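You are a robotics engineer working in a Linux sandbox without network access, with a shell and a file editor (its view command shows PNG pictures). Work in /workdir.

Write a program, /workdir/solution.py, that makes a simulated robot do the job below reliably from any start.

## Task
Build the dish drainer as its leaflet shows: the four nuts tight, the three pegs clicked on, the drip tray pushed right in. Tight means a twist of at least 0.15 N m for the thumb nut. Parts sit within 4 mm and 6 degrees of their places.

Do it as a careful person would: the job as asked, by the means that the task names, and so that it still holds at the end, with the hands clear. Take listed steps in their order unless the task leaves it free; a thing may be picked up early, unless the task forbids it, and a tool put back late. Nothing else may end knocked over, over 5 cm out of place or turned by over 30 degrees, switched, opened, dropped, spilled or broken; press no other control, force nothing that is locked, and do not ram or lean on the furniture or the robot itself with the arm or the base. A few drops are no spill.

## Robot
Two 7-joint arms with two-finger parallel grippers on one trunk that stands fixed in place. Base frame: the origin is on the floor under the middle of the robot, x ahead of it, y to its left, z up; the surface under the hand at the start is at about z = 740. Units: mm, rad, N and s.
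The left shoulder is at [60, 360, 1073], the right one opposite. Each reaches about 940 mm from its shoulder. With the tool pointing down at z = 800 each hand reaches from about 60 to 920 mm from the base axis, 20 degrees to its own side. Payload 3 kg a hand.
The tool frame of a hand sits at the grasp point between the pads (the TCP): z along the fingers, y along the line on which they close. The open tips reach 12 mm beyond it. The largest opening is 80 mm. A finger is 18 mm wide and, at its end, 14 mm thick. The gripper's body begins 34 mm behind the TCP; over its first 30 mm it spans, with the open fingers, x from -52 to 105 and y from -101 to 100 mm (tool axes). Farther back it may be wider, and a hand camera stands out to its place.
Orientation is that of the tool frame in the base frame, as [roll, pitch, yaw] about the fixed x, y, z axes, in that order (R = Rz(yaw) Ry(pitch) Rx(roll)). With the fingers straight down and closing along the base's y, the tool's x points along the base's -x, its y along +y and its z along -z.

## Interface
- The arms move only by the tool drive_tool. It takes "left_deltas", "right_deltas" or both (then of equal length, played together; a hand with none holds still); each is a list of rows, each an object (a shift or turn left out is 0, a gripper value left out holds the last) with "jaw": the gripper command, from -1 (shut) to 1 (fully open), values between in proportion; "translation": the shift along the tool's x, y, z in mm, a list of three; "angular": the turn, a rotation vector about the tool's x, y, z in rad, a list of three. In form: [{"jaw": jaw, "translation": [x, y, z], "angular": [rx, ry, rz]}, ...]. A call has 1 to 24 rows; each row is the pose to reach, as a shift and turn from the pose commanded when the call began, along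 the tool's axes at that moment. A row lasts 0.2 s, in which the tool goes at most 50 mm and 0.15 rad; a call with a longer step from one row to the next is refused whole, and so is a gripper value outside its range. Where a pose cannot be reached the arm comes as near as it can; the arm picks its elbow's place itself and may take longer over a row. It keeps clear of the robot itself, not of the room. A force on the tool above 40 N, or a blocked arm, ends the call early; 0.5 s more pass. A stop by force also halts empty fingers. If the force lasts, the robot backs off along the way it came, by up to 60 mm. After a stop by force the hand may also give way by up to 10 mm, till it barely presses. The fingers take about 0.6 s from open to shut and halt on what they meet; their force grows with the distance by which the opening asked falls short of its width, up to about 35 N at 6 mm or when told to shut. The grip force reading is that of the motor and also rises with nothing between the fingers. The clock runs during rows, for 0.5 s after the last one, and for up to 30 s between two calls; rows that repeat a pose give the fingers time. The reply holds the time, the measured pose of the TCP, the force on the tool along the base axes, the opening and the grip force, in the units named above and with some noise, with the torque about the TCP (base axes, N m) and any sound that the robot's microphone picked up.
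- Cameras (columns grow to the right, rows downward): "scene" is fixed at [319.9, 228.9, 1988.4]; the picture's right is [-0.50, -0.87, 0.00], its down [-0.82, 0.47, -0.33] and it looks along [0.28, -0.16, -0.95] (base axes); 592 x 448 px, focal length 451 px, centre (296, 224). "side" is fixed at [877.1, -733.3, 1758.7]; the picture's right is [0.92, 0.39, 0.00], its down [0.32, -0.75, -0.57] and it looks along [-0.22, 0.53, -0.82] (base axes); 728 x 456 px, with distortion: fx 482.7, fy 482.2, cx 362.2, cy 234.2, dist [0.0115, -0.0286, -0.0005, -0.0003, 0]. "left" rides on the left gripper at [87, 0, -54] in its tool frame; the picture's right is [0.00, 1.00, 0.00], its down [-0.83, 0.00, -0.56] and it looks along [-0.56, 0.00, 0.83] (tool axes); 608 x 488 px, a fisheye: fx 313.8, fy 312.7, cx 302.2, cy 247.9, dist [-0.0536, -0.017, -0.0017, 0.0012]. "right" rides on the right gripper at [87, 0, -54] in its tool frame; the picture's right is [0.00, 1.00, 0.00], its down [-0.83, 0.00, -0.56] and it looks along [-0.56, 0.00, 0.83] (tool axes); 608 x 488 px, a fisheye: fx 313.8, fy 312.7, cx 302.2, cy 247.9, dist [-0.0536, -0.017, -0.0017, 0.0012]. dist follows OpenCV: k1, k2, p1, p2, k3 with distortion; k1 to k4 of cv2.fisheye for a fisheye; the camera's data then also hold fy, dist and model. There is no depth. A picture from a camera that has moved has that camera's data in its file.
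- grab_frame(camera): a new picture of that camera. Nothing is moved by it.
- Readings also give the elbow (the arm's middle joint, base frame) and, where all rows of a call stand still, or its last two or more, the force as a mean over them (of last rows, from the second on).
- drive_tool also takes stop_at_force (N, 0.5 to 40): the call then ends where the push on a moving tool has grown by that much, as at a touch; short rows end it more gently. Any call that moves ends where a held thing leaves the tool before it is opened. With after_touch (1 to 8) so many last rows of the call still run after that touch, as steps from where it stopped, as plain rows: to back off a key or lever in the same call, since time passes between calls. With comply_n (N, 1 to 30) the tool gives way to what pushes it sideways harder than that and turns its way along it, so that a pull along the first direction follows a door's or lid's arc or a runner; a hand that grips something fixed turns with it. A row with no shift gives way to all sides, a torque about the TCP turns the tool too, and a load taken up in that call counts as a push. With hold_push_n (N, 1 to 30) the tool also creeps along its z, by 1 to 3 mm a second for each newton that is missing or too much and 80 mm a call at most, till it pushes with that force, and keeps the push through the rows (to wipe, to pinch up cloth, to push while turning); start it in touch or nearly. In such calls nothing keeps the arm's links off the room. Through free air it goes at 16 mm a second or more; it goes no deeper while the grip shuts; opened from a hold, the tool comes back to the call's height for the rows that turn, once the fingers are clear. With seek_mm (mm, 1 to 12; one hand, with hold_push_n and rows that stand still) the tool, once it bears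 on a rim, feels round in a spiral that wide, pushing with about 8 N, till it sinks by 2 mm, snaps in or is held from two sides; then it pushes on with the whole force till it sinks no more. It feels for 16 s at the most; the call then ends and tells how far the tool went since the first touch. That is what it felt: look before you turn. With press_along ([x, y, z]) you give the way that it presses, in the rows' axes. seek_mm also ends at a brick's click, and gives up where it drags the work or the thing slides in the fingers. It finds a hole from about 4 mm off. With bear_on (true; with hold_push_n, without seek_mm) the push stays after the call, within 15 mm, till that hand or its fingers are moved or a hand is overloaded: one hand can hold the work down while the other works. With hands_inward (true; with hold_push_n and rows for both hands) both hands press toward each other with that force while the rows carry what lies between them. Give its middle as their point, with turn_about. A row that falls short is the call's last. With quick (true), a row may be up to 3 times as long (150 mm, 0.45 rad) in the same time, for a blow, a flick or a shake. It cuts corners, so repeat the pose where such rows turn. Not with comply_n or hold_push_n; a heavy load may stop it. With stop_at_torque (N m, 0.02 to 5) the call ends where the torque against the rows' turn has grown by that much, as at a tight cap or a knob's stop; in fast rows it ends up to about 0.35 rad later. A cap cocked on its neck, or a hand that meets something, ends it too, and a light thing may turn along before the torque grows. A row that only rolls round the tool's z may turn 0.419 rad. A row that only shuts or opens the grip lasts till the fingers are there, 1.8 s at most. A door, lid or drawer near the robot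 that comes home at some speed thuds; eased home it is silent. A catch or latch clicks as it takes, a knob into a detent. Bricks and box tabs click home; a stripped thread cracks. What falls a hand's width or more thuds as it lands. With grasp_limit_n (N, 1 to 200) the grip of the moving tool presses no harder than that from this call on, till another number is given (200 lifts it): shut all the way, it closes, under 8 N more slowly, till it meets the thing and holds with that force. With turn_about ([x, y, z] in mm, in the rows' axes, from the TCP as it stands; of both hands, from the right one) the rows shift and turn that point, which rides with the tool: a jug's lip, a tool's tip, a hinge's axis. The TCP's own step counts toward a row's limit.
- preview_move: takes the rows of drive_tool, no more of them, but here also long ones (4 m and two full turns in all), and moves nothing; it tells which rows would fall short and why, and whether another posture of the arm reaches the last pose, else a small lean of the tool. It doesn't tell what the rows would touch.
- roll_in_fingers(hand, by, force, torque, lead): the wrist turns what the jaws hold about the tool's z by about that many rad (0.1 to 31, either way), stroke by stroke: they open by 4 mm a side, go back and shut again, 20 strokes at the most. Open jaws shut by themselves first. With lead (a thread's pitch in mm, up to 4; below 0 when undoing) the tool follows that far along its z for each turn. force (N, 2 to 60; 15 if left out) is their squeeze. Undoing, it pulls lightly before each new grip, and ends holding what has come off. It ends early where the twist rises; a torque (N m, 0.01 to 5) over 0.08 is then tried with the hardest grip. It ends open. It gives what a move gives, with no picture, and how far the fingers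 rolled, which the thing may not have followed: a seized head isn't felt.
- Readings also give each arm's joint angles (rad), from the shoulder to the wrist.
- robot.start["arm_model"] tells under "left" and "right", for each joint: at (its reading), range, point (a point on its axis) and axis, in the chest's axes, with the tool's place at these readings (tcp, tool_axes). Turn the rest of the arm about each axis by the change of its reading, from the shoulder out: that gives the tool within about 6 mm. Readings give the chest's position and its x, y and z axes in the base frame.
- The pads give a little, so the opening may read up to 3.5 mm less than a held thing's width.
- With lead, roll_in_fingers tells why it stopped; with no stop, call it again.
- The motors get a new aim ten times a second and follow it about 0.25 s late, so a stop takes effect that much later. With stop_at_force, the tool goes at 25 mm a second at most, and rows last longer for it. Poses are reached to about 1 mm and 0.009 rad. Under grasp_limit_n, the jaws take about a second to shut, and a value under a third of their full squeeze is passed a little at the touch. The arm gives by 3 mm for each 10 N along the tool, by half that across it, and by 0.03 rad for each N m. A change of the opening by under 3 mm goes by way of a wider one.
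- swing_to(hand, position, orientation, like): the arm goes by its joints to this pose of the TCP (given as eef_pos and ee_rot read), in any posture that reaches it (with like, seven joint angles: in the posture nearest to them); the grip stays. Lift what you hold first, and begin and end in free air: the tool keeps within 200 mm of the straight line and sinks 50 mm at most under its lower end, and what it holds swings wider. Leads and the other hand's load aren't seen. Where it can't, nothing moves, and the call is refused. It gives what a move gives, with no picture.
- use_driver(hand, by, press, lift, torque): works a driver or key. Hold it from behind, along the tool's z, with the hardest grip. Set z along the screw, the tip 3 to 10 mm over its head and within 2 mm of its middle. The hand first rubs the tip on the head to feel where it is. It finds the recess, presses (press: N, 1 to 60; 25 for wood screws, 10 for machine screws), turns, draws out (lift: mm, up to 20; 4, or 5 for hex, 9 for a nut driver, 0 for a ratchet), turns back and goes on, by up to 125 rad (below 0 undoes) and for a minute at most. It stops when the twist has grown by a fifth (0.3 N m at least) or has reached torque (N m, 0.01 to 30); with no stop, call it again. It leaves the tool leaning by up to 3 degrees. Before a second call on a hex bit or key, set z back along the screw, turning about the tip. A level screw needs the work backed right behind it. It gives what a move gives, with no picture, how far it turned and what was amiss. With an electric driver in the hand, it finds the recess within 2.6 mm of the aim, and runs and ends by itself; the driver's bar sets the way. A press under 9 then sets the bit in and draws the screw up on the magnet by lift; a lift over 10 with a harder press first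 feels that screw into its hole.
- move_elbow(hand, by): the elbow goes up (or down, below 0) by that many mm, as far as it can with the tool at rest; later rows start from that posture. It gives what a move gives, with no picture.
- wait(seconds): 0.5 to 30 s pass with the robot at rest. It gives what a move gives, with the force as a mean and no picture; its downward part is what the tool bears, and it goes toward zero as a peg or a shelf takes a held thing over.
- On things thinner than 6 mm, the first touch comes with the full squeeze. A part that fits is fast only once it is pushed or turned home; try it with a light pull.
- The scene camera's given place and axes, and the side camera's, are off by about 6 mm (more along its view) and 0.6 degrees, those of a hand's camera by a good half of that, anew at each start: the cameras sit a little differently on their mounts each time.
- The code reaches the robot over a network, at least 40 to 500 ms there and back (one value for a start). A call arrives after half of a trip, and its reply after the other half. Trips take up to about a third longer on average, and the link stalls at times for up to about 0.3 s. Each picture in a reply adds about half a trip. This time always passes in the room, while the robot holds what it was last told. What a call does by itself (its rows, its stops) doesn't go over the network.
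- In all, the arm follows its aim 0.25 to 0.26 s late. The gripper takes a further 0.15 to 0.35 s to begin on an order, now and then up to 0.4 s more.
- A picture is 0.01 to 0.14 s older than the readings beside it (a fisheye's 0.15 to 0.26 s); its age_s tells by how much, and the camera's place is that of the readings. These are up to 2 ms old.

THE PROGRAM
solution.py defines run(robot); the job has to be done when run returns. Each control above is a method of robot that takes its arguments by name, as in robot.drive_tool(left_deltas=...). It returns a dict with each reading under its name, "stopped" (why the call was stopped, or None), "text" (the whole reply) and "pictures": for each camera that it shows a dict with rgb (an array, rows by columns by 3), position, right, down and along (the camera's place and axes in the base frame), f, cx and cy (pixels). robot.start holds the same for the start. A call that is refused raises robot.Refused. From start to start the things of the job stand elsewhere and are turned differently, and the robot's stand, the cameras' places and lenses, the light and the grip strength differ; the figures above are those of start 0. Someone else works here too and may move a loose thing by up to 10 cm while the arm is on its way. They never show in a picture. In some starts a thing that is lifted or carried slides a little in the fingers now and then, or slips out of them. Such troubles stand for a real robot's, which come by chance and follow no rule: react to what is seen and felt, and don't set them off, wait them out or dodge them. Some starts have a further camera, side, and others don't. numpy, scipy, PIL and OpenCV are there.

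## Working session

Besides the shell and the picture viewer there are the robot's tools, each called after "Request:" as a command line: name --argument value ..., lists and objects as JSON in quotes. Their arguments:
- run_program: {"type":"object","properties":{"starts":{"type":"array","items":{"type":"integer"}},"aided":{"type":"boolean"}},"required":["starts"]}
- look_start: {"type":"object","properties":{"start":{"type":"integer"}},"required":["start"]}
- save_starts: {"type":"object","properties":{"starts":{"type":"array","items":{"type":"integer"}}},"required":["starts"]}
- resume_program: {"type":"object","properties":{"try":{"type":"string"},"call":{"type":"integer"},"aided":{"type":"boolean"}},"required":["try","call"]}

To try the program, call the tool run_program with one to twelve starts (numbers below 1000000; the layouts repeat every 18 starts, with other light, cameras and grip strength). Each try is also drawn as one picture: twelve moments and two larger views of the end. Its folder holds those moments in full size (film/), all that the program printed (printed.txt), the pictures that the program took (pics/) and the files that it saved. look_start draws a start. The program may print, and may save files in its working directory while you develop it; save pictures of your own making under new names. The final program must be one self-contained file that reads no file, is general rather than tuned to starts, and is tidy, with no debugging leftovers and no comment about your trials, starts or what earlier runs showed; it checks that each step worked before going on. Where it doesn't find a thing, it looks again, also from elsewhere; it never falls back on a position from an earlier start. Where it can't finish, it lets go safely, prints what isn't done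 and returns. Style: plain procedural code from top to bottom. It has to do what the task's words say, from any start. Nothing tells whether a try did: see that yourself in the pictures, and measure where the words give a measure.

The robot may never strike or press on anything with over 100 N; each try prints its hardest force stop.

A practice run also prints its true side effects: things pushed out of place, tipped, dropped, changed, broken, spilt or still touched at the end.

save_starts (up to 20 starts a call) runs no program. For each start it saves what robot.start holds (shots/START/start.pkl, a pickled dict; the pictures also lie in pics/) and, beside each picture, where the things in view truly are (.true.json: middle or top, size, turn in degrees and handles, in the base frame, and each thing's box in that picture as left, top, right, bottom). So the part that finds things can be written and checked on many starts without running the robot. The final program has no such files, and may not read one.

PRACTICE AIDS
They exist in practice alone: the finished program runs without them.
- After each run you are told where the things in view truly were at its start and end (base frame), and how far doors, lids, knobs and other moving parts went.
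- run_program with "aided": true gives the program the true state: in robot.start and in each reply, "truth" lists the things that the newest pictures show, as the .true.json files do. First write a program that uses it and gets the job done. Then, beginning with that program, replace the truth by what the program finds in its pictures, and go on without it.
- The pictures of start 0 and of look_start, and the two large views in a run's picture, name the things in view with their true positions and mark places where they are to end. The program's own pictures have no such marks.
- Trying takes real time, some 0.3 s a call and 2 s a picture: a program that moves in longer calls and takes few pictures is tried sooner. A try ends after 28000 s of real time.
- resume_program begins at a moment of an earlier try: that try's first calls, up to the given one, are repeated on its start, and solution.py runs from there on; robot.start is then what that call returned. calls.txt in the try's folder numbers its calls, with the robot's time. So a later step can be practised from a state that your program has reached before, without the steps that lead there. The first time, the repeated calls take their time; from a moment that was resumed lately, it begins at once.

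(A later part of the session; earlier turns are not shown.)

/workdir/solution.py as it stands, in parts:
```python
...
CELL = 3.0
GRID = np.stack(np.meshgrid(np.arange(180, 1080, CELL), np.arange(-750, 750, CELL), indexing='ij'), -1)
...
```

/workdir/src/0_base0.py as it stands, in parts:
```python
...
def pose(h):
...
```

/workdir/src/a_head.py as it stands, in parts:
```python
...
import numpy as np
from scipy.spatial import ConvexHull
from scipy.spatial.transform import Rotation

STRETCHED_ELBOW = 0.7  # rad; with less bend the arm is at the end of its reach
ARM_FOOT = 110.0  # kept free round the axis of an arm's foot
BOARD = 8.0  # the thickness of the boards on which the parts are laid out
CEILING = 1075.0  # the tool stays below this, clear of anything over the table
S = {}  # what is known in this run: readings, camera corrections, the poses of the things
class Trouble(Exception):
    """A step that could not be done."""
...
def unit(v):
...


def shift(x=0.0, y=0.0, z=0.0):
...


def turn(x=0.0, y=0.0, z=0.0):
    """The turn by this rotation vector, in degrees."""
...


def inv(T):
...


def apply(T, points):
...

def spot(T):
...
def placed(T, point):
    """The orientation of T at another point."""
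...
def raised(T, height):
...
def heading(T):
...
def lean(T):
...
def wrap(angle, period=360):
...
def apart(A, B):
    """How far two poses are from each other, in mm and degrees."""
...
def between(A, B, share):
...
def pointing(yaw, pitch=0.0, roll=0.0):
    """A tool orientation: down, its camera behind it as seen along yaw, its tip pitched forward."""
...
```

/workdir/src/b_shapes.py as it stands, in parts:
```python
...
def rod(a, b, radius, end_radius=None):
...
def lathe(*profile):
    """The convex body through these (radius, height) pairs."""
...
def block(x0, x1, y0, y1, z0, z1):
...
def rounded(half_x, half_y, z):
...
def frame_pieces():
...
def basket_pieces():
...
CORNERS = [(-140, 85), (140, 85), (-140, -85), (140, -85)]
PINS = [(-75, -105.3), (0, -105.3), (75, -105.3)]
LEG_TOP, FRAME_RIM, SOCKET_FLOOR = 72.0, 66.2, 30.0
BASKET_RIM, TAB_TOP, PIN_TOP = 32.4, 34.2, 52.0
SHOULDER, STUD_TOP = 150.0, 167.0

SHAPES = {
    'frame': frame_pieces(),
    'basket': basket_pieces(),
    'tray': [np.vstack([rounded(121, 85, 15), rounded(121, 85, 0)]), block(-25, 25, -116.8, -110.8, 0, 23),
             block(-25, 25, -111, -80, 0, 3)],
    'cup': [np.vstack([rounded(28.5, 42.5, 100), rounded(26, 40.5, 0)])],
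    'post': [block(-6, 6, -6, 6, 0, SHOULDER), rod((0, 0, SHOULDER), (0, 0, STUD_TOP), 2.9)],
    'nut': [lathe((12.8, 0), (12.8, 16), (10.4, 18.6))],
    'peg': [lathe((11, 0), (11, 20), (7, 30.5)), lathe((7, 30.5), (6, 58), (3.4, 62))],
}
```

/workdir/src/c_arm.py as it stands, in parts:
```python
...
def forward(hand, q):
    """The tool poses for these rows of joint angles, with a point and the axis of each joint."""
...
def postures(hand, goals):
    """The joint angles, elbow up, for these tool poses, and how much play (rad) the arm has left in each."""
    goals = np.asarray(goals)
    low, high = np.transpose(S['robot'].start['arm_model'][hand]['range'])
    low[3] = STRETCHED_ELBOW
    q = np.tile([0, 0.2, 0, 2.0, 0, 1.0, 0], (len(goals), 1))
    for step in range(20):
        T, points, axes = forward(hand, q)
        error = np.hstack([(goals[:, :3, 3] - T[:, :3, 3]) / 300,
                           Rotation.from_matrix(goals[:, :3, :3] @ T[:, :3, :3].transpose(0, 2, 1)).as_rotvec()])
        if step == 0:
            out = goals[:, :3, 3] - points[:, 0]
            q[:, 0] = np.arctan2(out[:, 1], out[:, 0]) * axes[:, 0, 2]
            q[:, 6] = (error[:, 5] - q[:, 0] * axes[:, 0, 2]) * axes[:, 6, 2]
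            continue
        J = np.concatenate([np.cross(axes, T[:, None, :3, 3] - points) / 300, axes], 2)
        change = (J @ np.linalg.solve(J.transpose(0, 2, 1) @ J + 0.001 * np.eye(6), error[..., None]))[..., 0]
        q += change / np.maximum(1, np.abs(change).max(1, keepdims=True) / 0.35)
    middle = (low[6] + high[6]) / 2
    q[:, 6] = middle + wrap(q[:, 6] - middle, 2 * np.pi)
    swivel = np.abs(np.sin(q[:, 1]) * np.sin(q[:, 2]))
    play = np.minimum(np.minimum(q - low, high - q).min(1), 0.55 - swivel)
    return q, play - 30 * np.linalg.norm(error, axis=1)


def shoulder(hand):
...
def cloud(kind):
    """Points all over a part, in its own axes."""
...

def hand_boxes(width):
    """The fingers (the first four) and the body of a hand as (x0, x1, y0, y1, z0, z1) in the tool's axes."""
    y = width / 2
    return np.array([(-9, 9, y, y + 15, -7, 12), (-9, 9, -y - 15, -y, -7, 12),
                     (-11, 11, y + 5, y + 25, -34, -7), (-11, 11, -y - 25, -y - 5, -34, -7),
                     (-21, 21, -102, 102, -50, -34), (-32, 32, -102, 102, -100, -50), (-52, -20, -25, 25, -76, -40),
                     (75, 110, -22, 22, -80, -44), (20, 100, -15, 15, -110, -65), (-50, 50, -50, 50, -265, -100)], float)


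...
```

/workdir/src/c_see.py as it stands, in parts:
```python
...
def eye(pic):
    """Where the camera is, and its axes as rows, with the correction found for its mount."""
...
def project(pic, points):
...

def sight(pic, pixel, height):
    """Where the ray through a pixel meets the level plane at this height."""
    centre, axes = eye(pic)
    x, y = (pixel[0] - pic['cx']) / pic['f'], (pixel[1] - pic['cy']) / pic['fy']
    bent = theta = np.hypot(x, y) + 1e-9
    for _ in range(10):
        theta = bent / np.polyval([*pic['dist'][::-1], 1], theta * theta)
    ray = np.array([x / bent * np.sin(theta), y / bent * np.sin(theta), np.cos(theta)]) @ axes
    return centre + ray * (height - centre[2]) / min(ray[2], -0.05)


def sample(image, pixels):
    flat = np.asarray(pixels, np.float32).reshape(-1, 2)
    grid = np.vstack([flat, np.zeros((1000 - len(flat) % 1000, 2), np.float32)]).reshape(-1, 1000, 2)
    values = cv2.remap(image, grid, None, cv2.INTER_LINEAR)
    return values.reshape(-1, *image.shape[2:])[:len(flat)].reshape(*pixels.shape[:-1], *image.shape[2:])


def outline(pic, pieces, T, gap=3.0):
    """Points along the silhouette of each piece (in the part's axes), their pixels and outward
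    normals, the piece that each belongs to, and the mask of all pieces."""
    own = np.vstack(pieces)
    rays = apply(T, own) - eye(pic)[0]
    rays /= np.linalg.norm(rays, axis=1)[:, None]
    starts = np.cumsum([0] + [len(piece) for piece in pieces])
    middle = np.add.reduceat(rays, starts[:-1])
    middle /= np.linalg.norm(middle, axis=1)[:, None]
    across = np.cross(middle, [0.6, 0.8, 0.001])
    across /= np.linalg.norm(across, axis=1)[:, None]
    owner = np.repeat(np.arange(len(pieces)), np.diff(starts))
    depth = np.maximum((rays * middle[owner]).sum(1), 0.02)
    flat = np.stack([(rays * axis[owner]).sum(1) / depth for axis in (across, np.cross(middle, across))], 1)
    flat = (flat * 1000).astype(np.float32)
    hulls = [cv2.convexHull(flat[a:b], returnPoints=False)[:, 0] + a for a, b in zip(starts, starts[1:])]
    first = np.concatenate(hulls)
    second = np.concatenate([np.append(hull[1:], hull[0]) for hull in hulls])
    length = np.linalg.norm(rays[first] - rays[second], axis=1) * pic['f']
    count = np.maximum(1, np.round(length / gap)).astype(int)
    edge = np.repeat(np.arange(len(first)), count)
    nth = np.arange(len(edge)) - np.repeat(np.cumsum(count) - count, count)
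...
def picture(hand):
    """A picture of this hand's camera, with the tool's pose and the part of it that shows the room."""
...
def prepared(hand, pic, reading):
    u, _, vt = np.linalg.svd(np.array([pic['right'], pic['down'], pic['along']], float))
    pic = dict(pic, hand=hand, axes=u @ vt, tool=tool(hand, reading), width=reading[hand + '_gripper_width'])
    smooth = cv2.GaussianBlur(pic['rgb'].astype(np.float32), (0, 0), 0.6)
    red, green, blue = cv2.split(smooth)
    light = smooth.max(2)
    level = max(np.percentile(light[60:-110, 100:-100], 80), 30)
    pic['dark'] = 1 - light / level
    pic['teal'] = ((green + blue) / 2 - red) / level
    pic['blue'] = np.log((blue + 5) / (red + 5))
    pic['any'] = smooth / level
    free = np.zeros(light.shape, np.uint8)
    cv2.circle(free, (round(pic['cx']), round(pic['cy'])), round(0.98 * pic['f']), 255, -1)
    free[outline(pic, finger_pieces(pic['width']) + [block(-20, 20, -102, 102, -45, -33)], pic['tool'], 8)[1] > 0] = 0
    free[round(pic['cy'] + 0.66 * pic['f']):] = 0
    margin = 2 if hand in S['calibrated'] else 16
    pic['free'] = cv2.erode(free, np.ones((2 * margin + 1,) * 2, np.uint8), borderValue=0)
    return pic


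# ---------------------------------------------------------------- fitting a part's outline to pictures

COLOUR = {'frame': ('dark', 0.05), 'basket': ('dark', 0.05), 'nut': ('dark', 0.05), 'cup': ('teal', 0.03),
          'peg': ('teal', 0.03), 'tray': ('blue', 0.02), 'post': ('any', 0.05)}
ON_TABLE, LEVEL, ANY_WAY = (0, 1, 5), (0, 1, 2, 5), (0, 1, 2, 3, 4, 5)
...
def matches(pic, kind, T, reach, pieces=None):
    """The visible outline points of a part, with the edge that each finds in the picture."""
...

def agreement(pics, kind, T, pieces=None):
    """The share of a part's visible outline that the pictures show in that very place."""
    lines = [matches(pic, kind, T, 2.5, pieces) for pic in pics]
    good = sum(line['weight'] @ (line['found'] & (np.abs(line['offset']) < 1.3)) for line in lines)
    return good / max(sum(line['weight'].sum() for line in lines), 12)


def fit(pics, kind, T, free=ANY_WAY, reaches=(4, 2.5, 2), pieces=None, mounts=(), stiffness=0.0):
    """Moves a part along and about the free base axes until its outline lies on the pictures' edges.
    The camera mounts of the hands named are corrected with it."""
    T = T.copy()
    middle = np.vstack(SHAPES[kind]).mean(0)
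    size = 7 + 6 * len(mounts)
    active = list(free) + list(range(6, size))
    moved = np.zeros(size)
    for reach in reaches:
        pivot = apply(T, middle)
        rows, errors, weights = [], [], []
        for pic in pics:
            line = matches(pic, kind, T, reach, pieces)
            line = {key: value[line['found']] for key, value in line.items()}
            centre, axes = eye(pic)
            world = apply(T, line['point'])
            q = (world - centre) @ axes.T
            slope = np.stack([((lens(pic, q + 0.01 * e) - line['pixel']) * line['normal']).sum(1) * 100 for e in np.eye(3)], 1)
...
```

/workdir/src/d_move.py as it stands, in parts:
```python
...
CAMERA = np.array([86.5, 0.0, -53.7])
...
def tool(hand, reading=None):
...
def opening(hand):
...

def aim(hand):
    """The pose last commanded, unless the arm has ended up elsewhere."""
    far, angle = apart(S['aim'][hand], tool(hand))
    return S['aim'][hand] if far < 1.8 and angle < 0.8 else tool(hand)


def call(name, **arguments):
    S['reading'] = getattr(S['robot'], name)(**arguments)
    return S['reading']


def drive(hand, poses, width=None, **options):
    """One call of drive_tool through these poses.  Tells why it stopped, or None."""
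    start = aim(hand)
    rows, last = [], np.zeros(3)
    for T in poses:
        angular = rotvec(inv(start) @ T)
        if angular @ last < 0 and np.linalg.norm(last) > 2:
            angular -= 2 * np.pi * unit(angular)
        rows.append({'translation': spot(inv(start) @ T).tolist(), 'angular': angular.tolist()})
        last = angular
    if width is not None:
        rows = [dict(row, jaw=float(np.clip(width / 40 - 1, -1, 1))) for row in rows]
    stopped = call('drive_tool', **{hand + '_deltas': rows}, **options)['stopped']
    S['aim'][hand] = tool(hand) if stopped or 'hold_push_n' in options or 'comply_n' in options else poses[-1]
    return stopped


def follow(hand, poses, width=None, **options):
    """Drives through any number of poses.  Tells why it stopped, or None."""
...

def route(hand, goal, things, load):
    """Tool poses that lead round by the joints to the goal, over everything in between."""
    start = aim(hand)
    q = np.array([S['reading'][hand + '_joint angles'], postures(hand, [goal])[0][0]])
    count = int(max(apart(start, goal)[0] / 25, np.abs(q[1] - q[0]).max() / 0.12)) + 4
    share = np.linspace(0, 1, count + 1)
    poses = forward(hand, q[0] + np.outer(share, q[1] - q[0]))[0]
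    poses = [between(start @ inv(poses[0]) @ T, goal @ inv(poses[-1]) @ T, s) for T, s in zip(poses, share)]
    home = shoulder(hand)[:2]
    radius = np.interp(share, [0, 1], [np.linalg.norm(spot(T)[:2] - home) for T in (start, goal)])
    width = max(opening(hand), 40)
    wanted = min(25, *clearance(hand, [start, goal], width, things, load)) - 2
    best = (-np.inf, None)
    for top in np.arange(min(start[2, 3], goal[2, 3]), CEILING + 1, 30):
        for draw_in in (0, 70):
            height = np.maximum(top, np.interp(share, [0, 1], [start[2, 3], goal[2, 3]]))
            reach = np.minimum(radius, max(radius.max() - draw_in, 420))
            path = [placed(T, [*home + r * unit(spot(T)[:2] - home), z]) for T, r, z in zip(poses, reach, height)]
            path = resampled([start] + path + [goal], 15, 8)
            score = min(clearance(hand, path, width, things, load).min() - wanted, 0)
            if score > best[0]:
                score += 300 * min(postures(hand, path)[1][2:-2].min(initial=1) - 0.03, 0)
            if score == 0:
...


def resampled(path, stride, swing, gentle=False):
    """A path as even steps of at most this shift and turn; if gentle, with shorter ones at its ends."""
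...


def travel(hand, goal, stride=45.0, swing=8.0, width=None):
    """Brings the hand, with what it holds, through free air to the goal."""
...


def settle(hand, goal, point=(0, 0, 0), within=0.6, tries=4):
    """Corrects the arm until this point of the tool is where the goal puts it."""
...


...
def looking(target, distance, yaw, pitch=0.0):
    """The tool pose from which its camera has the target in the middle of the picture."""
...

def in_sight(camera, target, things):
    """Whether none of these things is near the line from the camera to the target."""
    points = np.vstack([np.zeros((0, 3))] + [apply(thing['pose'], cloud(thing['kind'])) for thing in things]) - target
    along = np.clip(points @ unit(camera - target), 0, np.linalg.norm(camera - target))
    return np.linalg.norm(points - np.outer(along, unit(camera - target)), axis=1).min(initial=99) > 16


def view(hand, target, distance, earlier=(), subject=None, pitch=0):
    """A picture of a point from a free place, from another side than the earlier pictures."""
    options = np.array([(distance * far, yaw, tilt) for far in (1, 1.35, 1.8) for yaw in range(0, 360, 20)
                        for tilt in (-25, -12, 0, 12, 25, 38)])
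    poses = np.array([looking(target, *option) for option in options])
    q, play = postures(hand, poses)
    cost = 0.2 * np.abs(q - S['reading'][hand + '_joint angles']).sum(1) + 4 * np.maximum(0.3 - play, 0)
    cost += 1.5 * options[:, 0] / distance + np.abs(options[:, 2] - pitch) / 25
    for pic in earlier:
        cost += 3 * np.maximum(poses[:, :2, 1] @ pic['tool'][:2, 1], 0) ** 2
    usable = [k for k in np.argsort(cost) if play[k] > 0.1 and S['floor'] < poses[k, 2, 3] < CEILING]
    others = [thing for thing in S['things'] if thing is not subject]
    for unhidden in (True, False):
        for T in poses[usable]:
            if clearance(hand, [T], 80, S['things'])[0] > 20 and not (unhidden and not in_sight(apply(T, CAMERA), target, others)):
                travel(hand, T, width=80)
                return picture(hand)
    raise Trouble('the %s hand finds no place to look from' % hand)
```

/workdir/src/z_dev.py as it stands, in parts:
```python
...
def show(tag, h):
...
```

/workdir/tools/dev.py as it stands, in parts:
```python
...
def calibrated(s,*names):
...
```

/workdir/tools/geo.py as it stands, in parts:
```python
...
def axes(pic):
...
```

View /workdir/view/a.png

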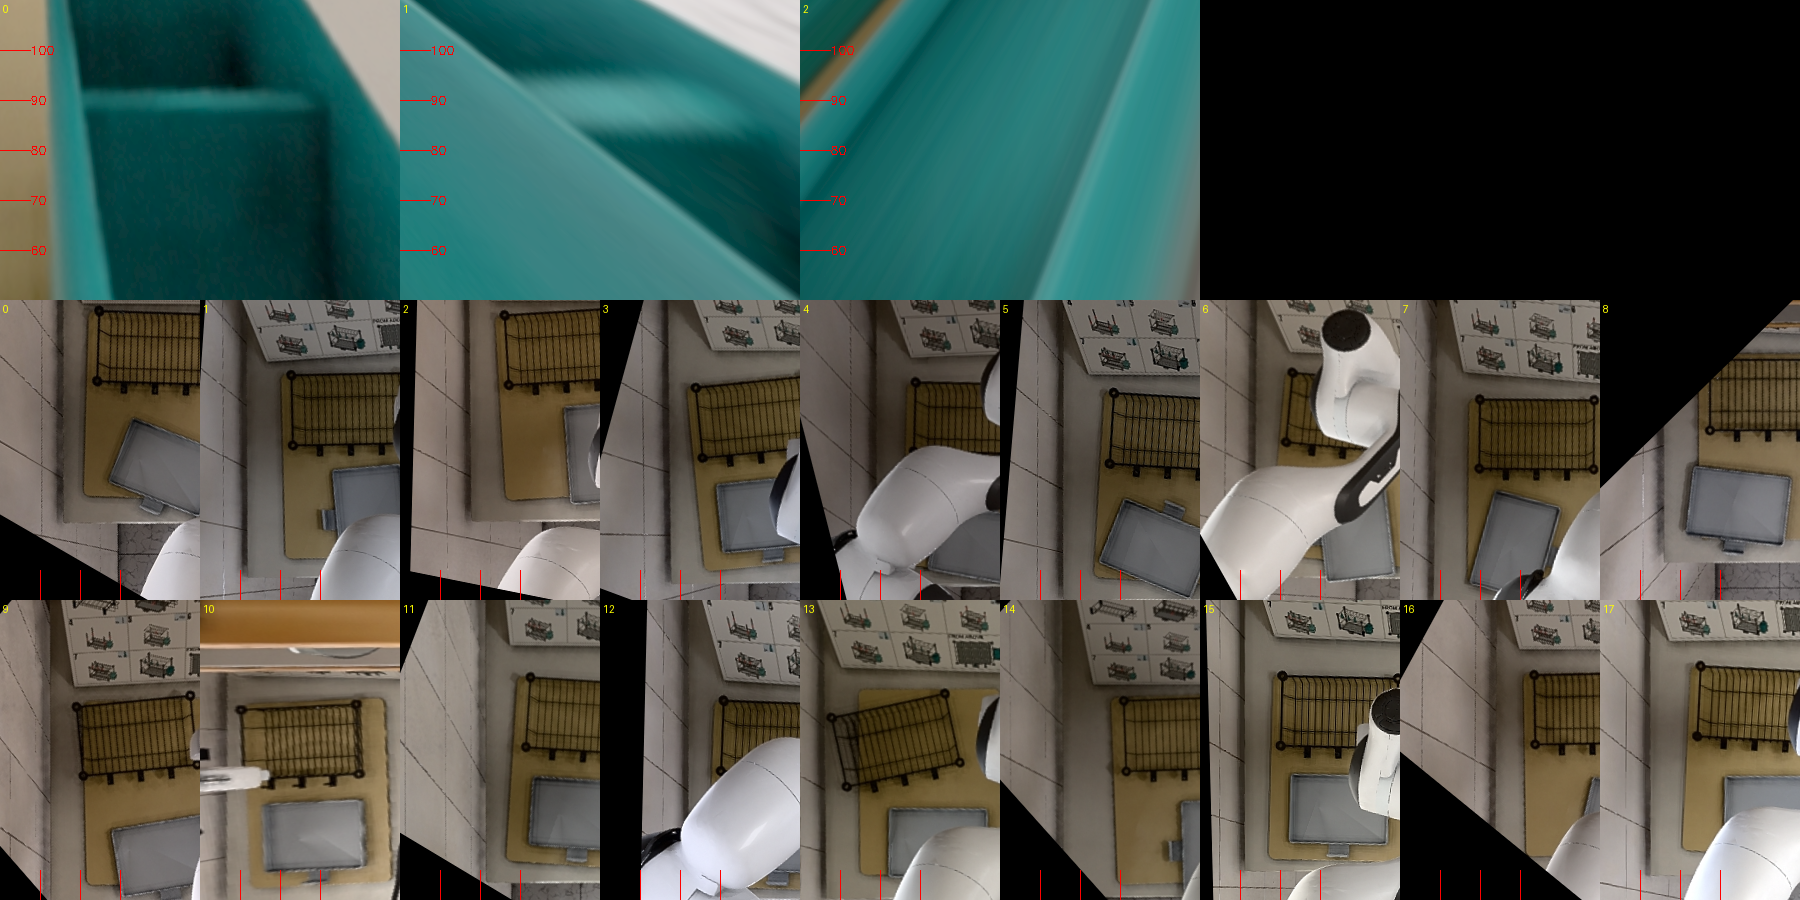

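```bash
cd /workdir && cp -r src src_v0
python3 - <<'E'
import re
s=open('src/b_shapes.py').read()
a=s.index("SHAPES = {")
s=s[:a]+'''SHAPES = {
    'frame': frame_pieces(),
    'basket': basket_pieces(),
    'tray': [np.vstack([rounded(121, 85, 15), rounded(121, 85, 0)]), block(-25, 25, -116.8, -110.8, 0, 23),
             block(-25, 25, -111, -80, 0, 3)],
    'cup': [np.vstack([rounded(28.1, 42, 99.5), rounded(26, 40, 3.5)])],
    'post': [block(-6, 6, -6, 6, 0, SHOULDER), rod((0, 0, SHOULDER), (0, 0, STUD_TOP), 2.9)],
    'peg': [lathe((10.7, 0), (10.7, 20), (6.7, 30.3)), lathe((6.7, 30.3), (6, 57), (3.4, 61.7))],
    'nut': [lathe((12.8, 0), (12.8, 15.2), (10, 18.8))],
    'holder': [lathe((12, 0), (12, 30))],
}
MIDDLE = {kind: np.array([0, 0, np.vstack(pieces)[:, 2].max() / 2]) for kind, pieces in SHAPES.items()}
NUMBER = {'frame': 1, 'basket': 1, 'tray': 1, 'cup': 1, 'post': 4, 'peg': 3, 'nut': 4}
SYMMETRY = {'frame': 1, 'basket': 1, 'tray': 1, 'cup': 2, 'post': 4, 'peg': 24, 'nut': 24}

# Where the parts belong, in the frame's axes, and how far above that they first meet what guides them.
BASKET_HEIGHT = SOCKET_FLOOR + SHOULDER - BASKET_RIM + 3
SEATS = {
    'tray': [shift()],
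    'cup': [shift(173.3, 0, 16.5)],
    'post': [shift(x, y, SOCKET_FLOOR) for x, y in CORNERS],
    'basket': [shift(z=BASKET_HEIGHT)],
    'nut': [shift(x, y, SOCKET_FLOOR + SHOULDER + 6) for x, y in CORNERS],
    'peg': [shift(x, y, BASKET_HEIGHT + TAB_TOP) for x, y in PINS],
}
ENTRY = {'frame': 40, 'tray': 0, 'cup': 50, 'post': LEG_TOP - SOCKET_FLOOR, 'basket': 17, 'nut': 11, 'peg': PIN_TOP - TAB_TOP}
'''
open('src/b_shapes.py','w').write(s)

s=open('src/c_arm.py').read()
a=s.index("def hand_boxes")
s=s[:a]+'''def points_of(things):
    return np.vstack([np.zeros((0, 3))] + [apply(thing['pose'], cloud(thing['kind'])) for thing in things])


def middle(thing):
    return apply(thing['pose'], MIDDLE[thing['kind']])


def on_map(name, points):
    """The values of one of the table's maps under these points."""
    cells = np.clip(np.round((points[..., :2] - GRID[0, 0]) / CELL).astype(int), 0, np.array(GRID.shape[:2]) - 1)
    return S[name][cells[..., 0], cells[..., 1]]


def ground(points):
    return S['table'] + BOARD * (on_map('off_boards', points) < 4)


def hand_boxes(width):
    """The fingers (the first four) and the body of a hand as (x0, x1, y0, y1, z0, z1) in the tool's axes."""
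    y = width / 2
    return np.array([(-9, 9, y, y + 15, -7, 12), (-9, 9, -y - 15, -y, -7, 12),
                     (-11, 11, y + 5, y + 25, -34, -7), (-11, 11, -y - 25, -y - 5, -34, -7),
                     (-21, 21, -102, 102, -50, -34), (-32, 32, -102, 102, -100, -50), (-52, -20, -25, 25, -76, -40),
                     (75, 110, -22, 22, -80, -44), (20, 100, -15, 15, -110, -65), (-50, 50, -50, 50, -265, -100)], float)


def gap_to_boxes(points, boxes):
    outside = np.maximum(np.maximum(boxes[:, None, ::2] - points, points - boxes[:, None, 1::2]), 0)
    return np.sqrt(np.einsum('bpk,bpk->bp', outside, outside).min(initial=1e6))


def trial(hand, poses, width, things, load=None):
    """For each tool pose: the play left to the arm, the least gap that the arm and its load keep to
    these things, the table and its own foot, and how far the hand sticks out of the room known to be free."""
    q, play = postures(hand, poses)
    joints = forward(hand, q)[1]
    points, boxes, home = points_of(things), hand_boxes(width), shoulder(hand)
    body = np.vstack([block(*box) for box in boxes[4:]])
    tips = np.vstack([block(*box) for box in boxes[:2]])
    gap, out = np.zeros(len(q)), np.zeros(len(q))
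    for k in np.flatnonzero(play > -0.2):
        T = poses[k]
        own, corners, ends = apply(inv(T), points), apply(T, body), apply(T, tips)
        forearm = joints[k, 5] + np.outer([0, 0.25, 0.5], joints[k, 3] - joints[k, 5])
        gaps = [gap_to_boxes(own[(np.abs(own - [20, 0, -120]) < [140, 140, 180]).all(1)], boxes),
                cdist(forearm, points).min(initial=1e3) - 70, forearm[:, 2].min() - 70 - S['table'],
                (corners[:, 2] - ground(corners)).min(), 3 * (ends[:, 2] - ground(ends)).min(),
                np.linalg.norm((corners - home)[:, :2], axis=1).min() - ARM_FOOT]
        if load:
            bounds = np.stack([cloud(load['kind']).min(0), cloud(load['kind']).max(0)], 1).ravel()
            gaps.append(gap_to_boxes(apply(load['grip'], own), bounds[None]))
            corners = np.vstack([corners, apply(T @ inv(load['grip']), block(*bounds))])
        gap[k], out[k] = min(gaps), on_map('off_room', corners).max()
    return play, gap, out


def effort(hand, poses, width, things, load=None):
    """For each tool pose, how awkward it is to work there: 0 if easy, infinite if it can't be done."""
    play, gap, out = trial(hand, poses, width, things, load)
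    cost = 6 * np.maximum(0.35 - play, 0) + 3 * np.maximum(1 - gap / 20, 0) ** 2 + out / 20
    return np.where((play > 0.05) & (gap > 2), cost, np.inf)
'''
open('src/c_arm.py','w').write(s)

s=open('src/a_head.py').read()
s=s.replace("from scipy.spatial import ConvexHull\n","from scipy.spatial import ConvexHull\nfrom scipy.spatial.distance import cdist\n")
s=s.replace("STRETCHED_ELBOW =","SIDE = {'right': -1, 'left': 1}\nSTRETCHED_ELBOW =")
s=s.replace("\nS = {}","CELL = 3.0  # the table's maps have cells of this size\nGRID = np.stack(np.meshgrid(np.arange(180, 1080, CELL), np.arange(-750, 750, CELL), indexing='ij'), -1)\n\nS = {}")
open('src/a_head.py','w').write(s)

s=open('src/c_see.py').read()
a=s.index("def sight("); b=s.index("def sample(")
s=s[:a]+s[b:]
s=s.replace('''

# ---------------------------------------------------------------- fitting''','''

def unhidden(pics, subject):
    """The pictures without the places where another thing stands in front of this one."""
    result = []
    for pic in pics:
        camera, hidden = eye(pic)[0], np.zeros_like(pic['free'])
        for thing in S['things']:
            nearer = np.linalg.norm(middle(thing) - camera) < np.linalg.norm(middle(subject) - camera)
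            if thing is not subject and nearer and shows(pic, points_of([thing])).any():
                hidden |= outline(pic, SHAPES[thing['kind']], thing['pose'], 8)[1]
        result.append(dict(pic, free=pic['free'] & ~cv2.dilate(hidden, np.ones((5, 5), np.uint8))))
    return result


def shows(pic, points):
    return sample(pic['free'], project(pic, points)) > 250


# ---------------------------------------------------------------- fitting''')
s=s.replace("    middle = np.vstack(SHAPES[kind]).mean(0)\n","").replace("pivot = apply(T, middle)","pivot = apply(T, MIDDLE[kind])")
s=s.replace("middle = np.add.reduceat(rays, starts[:-1])\n    middle /= np.linalg.norm(middle, axis=1)[:, None]\n    across = np.cross(middle,","ahead = np.add.reduceat(rays, starts[:-1])\n    ahead /= np.linalg.norm(ahead, axis=1)[:, None]\n    across = np.cross(ahead,").replace("(rays * middle[owner])","(rays * ahead[owner])").replace("np.cross(middle, across)","np.cross(ahead, across)")
s=s.replace('''def agreement(pics, kind, T, pieces=None):
    """The share of a part's visible outline that the pictures show in that very place."""
    lines = [matches(pic, kind, T, 2.5, pieces) for pic in pics]''','''def agreement(pics, kind, T):
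    """The share of a part's visible outline that the pictures show in that very place."""
    lines = [matches(pic, kind, T, 2.5) for pic in pics]''')
open('src/c_see.py','w').write(s)
s=open('src/c_arm.py').read()
s=s.replace("    middle = (low[6] + high[6]) / 2\n    q[:, 6] = middle + wrap(q[:, 6] - middle, 2 * np.pi)","    centre = (low[6] + high[6]) / 2\n    q[:, 6] = centre + wrap(q[:, 6] - centre, 2 * np.pi)")
open('src/c_arm.py','w').write(s)

s=open('src/d_move.py').read()
a=s.index("def call("); b=s.index("def drive(")
s=s[:a]+'''def call(name, **arguments):
    """Runs one of the robot's controls and keeps track of what the hands hold.  Tells why it stopped, or None."""
    try:
        S['reading'] = getattr(S['robot'], name)(**arguments)
    except S['robot'].Refused as refusal:
        raise Trouble('a move was refused: %s' % refusal)
    stopped, load = S['reading']['stopped'], S['load']
    if load:
        load['pose'] = tool(S['hand']) @ inv(load['grip'])
        if 'left the tool' in (stopped or ''):
            S['load'], load['lost'] = None, True
            raise Trouble('the %s slipped out of the fingers' % load['kind'])
    return stopped


'''+s[b:]
s=s.replace("**{hand + '_deltas': rows}, **options)['stopped']","**{hand + '_deltas': rows}, **options)")
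a=s.index("def route("); b=s.index("def resampled(")
s=s[:a]+'''def route(hand, goal):
    """Tool poses that lead round by the joints to the goal, well over everything in between."""
    start, load = aim(hand), S['load']
    q = np.array([S['reading'][hand + '_joint angles'], postures(hand, [goal])[0][0]])
    count = int(max(apart(start, goal)[0] / 25, np.abs(q[1] - q[0]).max() / 0.12)) + 4
    share = np.linspace(0, 1, count + 1)
    poses = forward(hand, q[0] + np.outer(share, q[1] - q[0]))[0]
    poses = [between(start @ inv(poses[0]) @ T, goal @ inv(poses[-1]) @ T, s) for T, s in zip(poses, share)]
    home = shoulder(hand)[:2]
    radius = np.interp(share, [0, 1], [np.linalg.norm(spot(T)[:2] - home) for T in (start, goal)])
    track = np.array([home + r * unit(spot(T)[:2] - home) for T, r in zip(poses, radius)])
    inward = np.array([unit([520, 0] - point) for point in track])
    height = np.interp(share, [0, 1], [start[2, 3], goal[2, 3]])
    scene = max(opening(hand), 40), others(load), load
    _, gap, out = trial(hand, [start, goal], *scene)
    wanted, allowed = min(25, *gap) - 2, out.max() + 5
    hang = max(12, start[2, 3] - points_of([load])[:, 2].min()) if load else 12
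    safe = S['table'] + 135 + hang if apart(start, goal)[0] > 60 else 0
    best = (np.inf, None)
    for top in sorted(np.arange(height.min(), max(CEILING, height.min()) + 1, 25), key=lambda z: (z < safe, abs(z - safe))):
        for pull in (0, 70):
            path = [placed(T, [*xy, max(z, top)]) for T, xy, z in zip(poses, track + pull * inward, height)]
            path = resampled([start] + path + [goal], 15, 8)
            play, gap, out = trial(hand, path, *scene)
            fault = max(wanted - gap.min(), 0) + 300 * max(0.03 - play[2:-2].min(initial=1), 0)
            if fault == 0 and out.max() <= allowed:
                return path
            if fault < max(wanted - 2, 5):
                best = min(best, (fault + max(out.max() - allowed, 0) / 5, path), key=lambda item: item[0])
    if best[1] is None:
        raise Trouble('there is no free way for the %s hand' % hand)
    return best[1]


'''+s[b:]
a=s.index("def travel("); b=s.index("def settle(")
s=s[:a]+'''def travel(hand, goal, width=None):
    """Brings the hand, with what it holds, through free air to the goal; the other one makes room first."""
    if S['hand'] != hand:
        park()
        S['hand'] = hand
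    pace = (25, 4.5) if S['load'] and S['load']['kind'] in ('frame', 'basket', 'tray') else (45, 8)
    stopped = follow(hand, resampled([aim(hand)] + route(hand, goal), *pace, True) + [goal], width)
    elbow = forward(hand, postures(hand, [tool(hand)])[0])[1][0, 3]
    if elbow[2] - S['reading'][hand + '_elbow'][2] > 30:
        call('move_elbow', hand=hand, by=float(elbow[2] - S['reading'][hand + '_elbow'][2]))
    if apart(tool(hand), goal)[0] > 8 or apart(tool(hand), goal)[1] > 4:
        raise Trouble('the %s hand did not get to its place (%s)' % (hand, stopped))


def park():
    travel(S['hand'], placed(pointing(0), [370, SIDE[S['hand']] * 420, 1040]))


'''+s[b:]
a=s.index("def in_sight(")
s=s[:a].rstrip()+'''


def in_sight(camera, target, things):
    """Whether none of these things is near the line from the camera to the target."""
    points = points_of(things) - target
    along = np.clip(points @ unit(camera - target), 25, np.linalg.norm(camera - target))
    return np.linalg.norm(points - np.outer(along, unit(camera - target)), axis=1).min(initial=99) > 14


def hand_for(point):
    return S['hand'] if S['load'] else 'left' if point[1] > 170 else 'right'


def views(target, distance, subject=None, pitches=(0, 0), hand=None):
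    """Pictures of a point, each from a free place on another side of it."""
    hand, load, pics = hand or hand_for(target), S['load'], []
    options = np.array([(distance * far, yaw, tilt) for far in (1, 1.35, 1.8) for yaw in range(0, 360, 20)
                        for tilt in (-25, -12, 0, 12, 25, 38)])
    poses = np.array([looking(target, *option) for option in options])
    q, play = postures(hand, poses)
    usable = np.flatnonzero((play > 0.1) & (poses[:, 2, 3] > S['floor']) & (poses[:, 2, 3] < CEILING))
    base = 4 * np.maximum(0.3 - play, 0) + 1.5 * options[:, 0] / distance
    _, gap, out = trial(hand, poses[usable], 80, others(load), load)
    base[usable] += out / 20 + [2.5 * (not in_sight(apply(T, CAMERA), target, others(load, subject))) for T in poses[usable]]
    usable = usable[gap > 20]
    if not len(usable):
        raise Trouble('the %s hand finds no place to look from' % hand)
    for pitch in pitches:
        cost = base + 0.2 * np.abs(q - S['reading'][hand + '_joint angles']).sum(1) + np.abs(options[:, 2] - pitch) / 25
        for pic in pics:
            cost += 3 * np.maximum(poses[:, :2, 1] @ pic['tool'][:2, 1], 0) ** 2
        travel(hand, poses[usable[cost[usable].argmin()]], None if load else 80)
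        pics.append(picture(hand))
    return pics
'''
s=s.replace('''def aim(hand):''','''def others(*excepted):
    return [thing for thing in S['things'] if not any(thing is other for other in excepted)]


def aim(hand):''')
open('src/d_move.py','w').write(s)
E
cat > src/e_find.py <<'E'


# ---------------------------------------------------------------- finding parts anywhere on the table

SLICES = {'frame': [FRAME_RIM], 'basket': [BASKET_RIM], 'tray': [12], 'cup': [15, 55, 95], 'peg': [12], 'nut': [10],
          'post': range(45, 146, 20)}
DISTANCE = {'frame': 270, 'basket': 260, 'tray': 250, 'cup': 200, 'post': 190, 'peg': 160, 'nut': 140}
LOOKOUTS = [(400, 400, 0, -15), (680, 420, -60, -10), (580, 130, 75, -12), (380, 100, -10, 0)]  # x, y, yaw, pitch
SURE = 0.55  # the share of its outline by which a part counts as seen


def blurred(image, mm):
    return cv2.GaussianBlur(np.asarray(image, np.float32), (0, 0), mm / CELL)


def area(*outlines):
    """A map of the convex hulls of these sets of points."""
    mask = np.zeros(GRID.shape[:2], np.uint8)
    for points in outlines:
        cells = np.round((points[:, :2] - GRID[0, 0]) / CELL).astype(np.int32)
        cv2.fillConvexPoly(mask, cv2.convexHull(cells[:, ::-1].copy()), 1)
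    return mask > 0


def distance_from(mask):
    return cv2.distanceTransform((~mask).astype(np.uint8), cv2.DIST_L2, 5) * CELL


def footprints(things):
    return area(*[points_of([thing]) for thing in things])


def from_above(pic, image, height, aside=0.0):
    """What an image shows at this height (and so far aside), as a map of the table, and how well it sees each cell."""
    out = GRID[::3, ::3] - eye(pic)[0][:2]
    across = out[..., ::-1] * [1, -1] / (np.linalg.norm(out, axis=2, keepdims=True) + 1e-6)
    points = np.dstack([GRID[::3, ::3] + aside * across, np.full(out.shape[:2], height)])
    coarse = np.dstack([project(pic, points), np.sum((points - eye(pic)[0]) ** 2, 2)]).astype(np.float32)
    fine = cv2.warpAffine(coarse, np.eye(2, 3) * 3, GRID.shape[1::-1], borderMode=cv2.BORDER_REPLICATE)
    return sample(image, fine[..., :2]), (sample(pic['free'], fine[..., :2]) > 250) * np.minimum(1e5 / fine[..., 2], 1.5)


def upright_edges(pic):
    """An image of the edges that point at the spot under the camera."""
    out = np.dstack(np.indices(pic['free'].shape)[::-1]) - project(pic, eye(pic)[0] - [0, 0, 100])
    out /= np.linalg.norm(out, axis=2, keepdims=True) + 1e-6
    down, right = np.gradient(cv2.GaussianBlur(pic['any'], (0, 0), 0.7), axis=(0, 1))
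    across = np.linalg.norm(right * out[..., 1:] - down * out[..., :1], axis=2)
    along = np.linalg.norm(right * out[..., :1] + down * out[..., 1:], axis=2)
    return cv2.dilate(np.clip((across - 3 * along) / 0.025, 0, 1).astype(np.float32), np.ones((3, 3)))


def evidence(pic, kind):
    """A map of how much a picture speaks for such a part, and the weight of each cell."""
    heights = S['table'] + BOARD / 2 + np.array(SLICES[kind])
    if kind == 'post':
        image = upright_edges(pic)
        shown, weight = np.moveaxis([[from_above(pic, image, z, aside) for z in heights] for aside in (-7.2, 7.2)], 2, 0)
        return ((shown * weight).sum(1) / (weight.sum(1) + 1e-6)).min(0) - 0.3, weight.mean((0, 1))
    shown, weight = np.moveaxis([from_above(pic, pic[COLOUR[kind][0]], z) for z in heights], 1, 0)
    if kind == 'tray':
        shown = np.clip(shown - S['neutral'][pic['hand']], -0.02, 0.12)
    if kind in ('cup', 'peg'):
        shown = np.log(np.clip(shown, 0.02, 0.2) / 0.02)
    return shown.mean(0), weight.min(0)


def likeness(pics, kind):
    """For each cell of the map, how much it looks like the place of such a part, and at which yaw."""
    shown, weight = np.moveaxis([evidence(pic, kind) for pic in pics], 1, 0)
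    image = np.float32((shown * weight).sum(0) / (weight.sum(0) + (1 if kind == 'post' else 0.01)))
    if kind in ('post', 'cup'):
        return image if kind == 'post' else blurred(image, 25), np.zeros(image.shape)
    size = int(np.abs(cloud(kind)[:, :2]).max() / CELL * 1.2) + 16
    scores, yaws = [], np.arange(0, 360, 4 if SYMMETRY[kind] == 1 else 360)
    for yaw in yaws:
        shape = np.zeros((2 * size + 1,) * 2, np.uint8)
        for piece in SHAPES[kind]:
            if piece[:, 2].min() <= SLICES[kind][0] <= piece[:, 2].max():
                corners = (apply(turn(z=yaw), piece)[:, 1::-1] / CELL + size) * 16
                cv2.fillConvexPoly(shape, cv2.convexHull(corners.astype(np.int32)), 1, cv2.LINE_8, 4)
        kernel = blurred(shape, 2.5) - blurred(shape, 10)
        scores.append(cv2.filter2D(image, -1, kernel / np.abs(kernel).sum()))
    return np.max(scores, 0), yaws[np.argmax(scores, 0)]


def candidates(pics, kind, region):
    """The places in the region that look like such a part and hold no known thing, the likeliest first."""
    score, yaw = likeness(pics, kind)
    score = np.where(region, score, -np.inf)
    while score.max() > -np.inf:
        score[distance_from(footprints(others(S['load']))) < 8] = -np.inf
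        cell = np.unravel_index(score.argmax(), score.shape)
        yield shift(*GRID[cell], ground(GRID[cell])) @ turn(z=yaw[cell])
        score[np.linalg.norm(GRID - GRID[cell], axis=2) < (22 if kind in ('post', 'peg', 'nut') else 50)] = -np.inf


def rests(kind, guess):
    """Ways in which a part may rest about where the guess has it, in groups, the likeliest first."""
    centre = apply(guess, MIDDLE[kind])
    upright = shift(*centre[:2], max(ground(centre), points_of([{'kind': kind, 'pose': guess}])[:, 2].min()))
    yield [guess]
    if SYMMETRY[kind] == 1:
        yield [guess @ turn(z=180)]
        return
    yield [upright @ turn(z=yaw) for yaw in range(0, 360 // SYMMETRY[kind], 30)]
    half = MIDDLE[kind][2]
    for tilt, height in [(90, np.abs(cloud(kind)[:, 0]).max())] + [(30, 13), (180, half)] * (kind == 'nut'):
        yield [raised(upright, height) @ turn(z=yaw) @ turn(y=tilt) @ shift(z=-half) for yaw in range(0, 360, 30 if tilt < 180 else 360)]


def pose_near(pics, kind, guess, enough=0.85):
    """The pose near the guess that fits the pictures best, and the share of its outline that they show."""
    best = (0.0, guess)
    for group in rests(kind, guess):
        for T in group:
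            T = fit(pics, kind, fit(pics, kind, T, (0, 1, 2), (12, 7)), ANY_WAY, (8, 5, 3, 2, 2))
            best = max(best, (agreement(pics, kind, T) - 0.04 * (lean(T) > 45), T), key=lambda item: item[0])
        if best[0] > enough:
            break
    share, T = best
    if kind in ('nut', 'peg') and lean(T) < 6:
        T = fit(pics, kind, shift(*spot(T)), (0, 1, 2))
        for level in S['table'], S['table'] + BOARD:
            if abs(T[2, 3] - level) < 3:
                T = fit(pics, kind, placed(T, [*spot(T)[:2], level]), (0, 1))
    return T, share


def showing(pics, point):
    """The nearest of the pictures that show a point."""
    near = sorted((pic for pic in pics if shows(pic, point)), key=lambda pic: np.linalg.norm(eye(pic)[0] - point))
    return [pic for pic in near[:5] if np.linalg.norm(eye(pic)[0] - point) < 520]


def search(kind, number, pics, region):
    """Finds so many more parts of a kind in a region, with a closer look where the pictures leave a doubt."""
    found, visited = [], []
    for _ in range(4):
        doubts = []
        for guess in candidates(pics, kind, region):
            thing = {'kind': kind, 'pose': guess}
            near = unhidden(showing(pics, middle(thing)), thing)
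            rays = np.array([unit(eye(pic)[0] - middle(thing)) for pic in near]).reshape(-1, 3)
            if (rays @ rays.T).min(initial=1) < 0.88:
                thing['pose'], share = pose_near(near, kind, guess, 0.7)
                if share > SURE and not footprints(others(S['load']))[area(middle(thing)[None])].any():
                    S['things'].append(thing)
                    found.append(thing)
                    if len(found) == number:
                        return found
                    continue
            if all(apart(guess, other)[0] > 30 for other in visited):
                doubts.append(guess)
            if len(doubts) == 2:
                break
        visited += doubts[:1]
        if doubts:
            pics += views(apply(doubts[0], MIDDLE[kind]), 260, pitches=(0, 12))
    raise Trouble('a %s is nowhere to be seen' % kind)


def look_round():
    """Pictures of the whole table, from both hands."""
    pics = []
    for hand, side in SIDE.items():
        for x, y, yaw, pitch in LOOKOUTS:
            T = pointing(side * yaw, pitch)
            travel(hand, placed(T, [x, side * y, 1080] - apply(T, CAMERA)), 80)
            pics.append(picture(hand))
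    return pics


def calibrate(pics):
    """Finds the frame, and from it how the hand cameras really sit on their mounts."""
    thick = [k for k, piece in enumerate(SHAPES['frame']) if len(piece) > 16 or piece[:, 2].min() > FRAME_RIM - 3]
    T = next(candidates(pics, 'frame', np.ones(GRID.shape[:2], bool)))
    T = fit(showing(pics, spot(T)), 'frame', T, ON_TABLE, (12, 8), thick)
    for hand in ('left', 'right'):
        pics += views(apply(T, [20, 0, 40]), DISTANCE['frame'], pitches=(25, 0, -25), hand=hand)
    near = [pic for pic in pics if shows(pic, apply(T, MIDDLE['frame']))]
    T = fit(near, 'frame', T, LEVEL, (12, 8, 6), thick, tuple(SIDE))
    T = fit(near, 'frame', T, LEVEL, (4, 3, 2, 2), None, tuple(SIDE))
    for hand in SIDE:
        if sum(agreement([pic], 'frame', T) > 0.8 for pic in near if pic['hand'] == hand) < 3:
            S['mount'] = {hand: np.zeros(6) for hand in SIDE}
            raise Trouble('the frame is not seen well enough')
    S.update(calibrated=True, table=T[2, 3], frame={'kind': 'frame', 'pose': T})
    S['things'].append(S['frame'])


def map_table(pics):
    """Maps the boards on which the parts are laid out, the table between them, and the free room over it."""
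    S['neutral'] = {hand: np.median(np.concatenate([pic['blue'][pic['free'] > 0] for pic in pics if pic['hand'] == hand]))
                    for hand in SIDE}
    shown, weight = np.moveaxis([from_above(pic, np.float32(pic['blue'] < S['neutral'][pic['hand']] - 0.22), S['table'] + BOARD)
                                 for pic in pics], 1, 0)
    tan = np.uint8((shown * weight).sum(0) > 0.45 * weight.sum(0))
    count, labels = cv2.connectedComponents(cv2.morphologyEx(tan, cv2.MORPH_OPEN, np.ones((7, 7), np.uint8)))
    boards = [cv2.boxPoints(cv2.minAreaRect(np.float32(GRID[labels == k])))
              for k in range(1, count) if (labels == k).sum() * CELL ** 2 > 150 ** 2]
    table = area(np.vstack(boards + [points_of([S['frame']])[:, :2]] * (len(boards) < 2)))
    room = (distance_from(table) < 45) | footprints([S['frame']])
    S['off_boards'] = distance_from(area(*boards)) - distance_from(~area(*boards))
    S['off_table'] = distance_from(table) - distance_from(~table)
    S['off_room'] = distance_from(np.maximum.accumulate(room[::-1])[::-1])


def survey():
    """Finds every part, keeping high up until the tall ones are known."""
    S.update(things=[], floor=S['table'] + 210)
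    pics = look_round()
    calibrate(pics)
    map_table(pics)
    for kind in ('basket', 'tray', 'cup', 'post', 'peg', 'nut'):
        search(kind, NUMBER[kind], pics, S['off_table'] < 200)
    S['things'] += [{'kind': 'holder', 'pose': shift(*spot(post['pose']))} for post in loose('post')]
    S['floor'] = S['table']


def loose(*kinds):
    return [thing for thing in S['things'] if thing['kind'] in kinds and 'seat' not in thing]


def mounted(*kinds):
    return [thing for thing in S['things'] if 'seat' in thing and (thing['kind'] in kinds or not kinds)]


def find_again(thing):
    """Searches for a part that is not where it was: first round that place, then all over the table."""
    last = middle(thing)
    before = S['things'] = others(thing)
    try:
        pics = views(np.append(last[:2], S['table'] + 20), 300, pitches=(0, 0, 0))
        try:
            found = search(thing['kind'], 1, pics, np.linalg.norm(GRID - last[:2], axis=2) < 220)
        except Trouble:
            found = search(thing['kind'], 1, pics + look_round(), S['off_table'] < 200)
        thing['pose'] = found[0]['pose']
        thing.pop('lost', None)
        S['things'] = others(*found)
    finally:
        S['things'].append(thing)


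def locate(thing):
    """Looks closely at a part from two sides and notes its pose.  Gives the pictures."""
    for _ in range(3):
        if thing.get('lost'):
            find_again(thing)
        pics = unhidden(views(middle(thing), DISTANCE[thing['kind']], thing), thing)
        T, share = pose_near(pics, thing['kind'], thing['pose'])
        if share > SURE:
            thing['pose'] = T
            return pics
        thing['lost'] = True
    raise Trouble('the %s is not seen well enough' % thing['kind'])


def follow_drainer(pics):
    """Corrects the pose of the frame and of all that is on it.  Tells whether the pictures show it there."""
    top = (mounted('basket') or [S['frame']])[0]
    pics = unhidden(pics, top)
    T = fit(pics, top['kind'], top['pose'], ON_TABLE, (5, 3, 2, 2))
    if agreement(pics, top['kind'], T) < SURE:
        return False
    change = T @ inv(top['pose'])
    for thing in [S['frame']] + mounted():
        thing['pose'] = change @ thing['pose']
    return True


def locate_drainer():
    """Looks at the frame with all that is on it, and searches for it if it has been moved."""
    frame = S['frame']
    for _ in range(3):
        pics = views(apply(frame['pose'], [20, 0, 110 if mounted('basket') else 40]), DISTANCE['frame'], frame)
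        if follow_drainer(pics):
            return pics
        parts, before = mounted(), frame['pose']
        S['things'] = others(*parts)
        try:
            find_again(frame)
        finally:
            S['things'] += parts
        frame['pose'] = shift(*spot(frame['pose'])[:2], S['table']) @ turn(z=heading(frame['pose']))
        for thing in parts:
            thing['pose'] = frame['pose'] @ inv(before) @ thing['pose']
    raise Trouble('the frame is not seen well enough')
E
sed -i "s/margin = 2 if hand in S\['calibrated'\] else 16/margin = 2 if S['calibrated'] else 16/" src/c_see.py; python3 - <<'E'
import sys; sys.path.insert(0,'/workdir')
exec(open('src/a_head.py').read()+open('src/b_shapes.py').read())
print([ (k,len(p),round(p[:,2].min(),1)) for k,p in enumerate(SHAPES['frame']) if len(p)>16 or p[:,2].min()>FRAME_RIM-3])
E
```

```text
[(0, 48, np.float64(0.0)), (1, 48, np.float64(0.0)), (2, 48, np.float64(0.0)), (3, 48, np.float64(0.0)), (4, 16, np.float64(63.6)), (5, 16, np.float64(63.6)), (9, 16, np.float64(63.6)), (10, 16, np.float64(63.6)), (89, 16, np.float64(63.9)), (90, 16, np.float64(63.9)), (91, 16, np.float64(63.9))]
```

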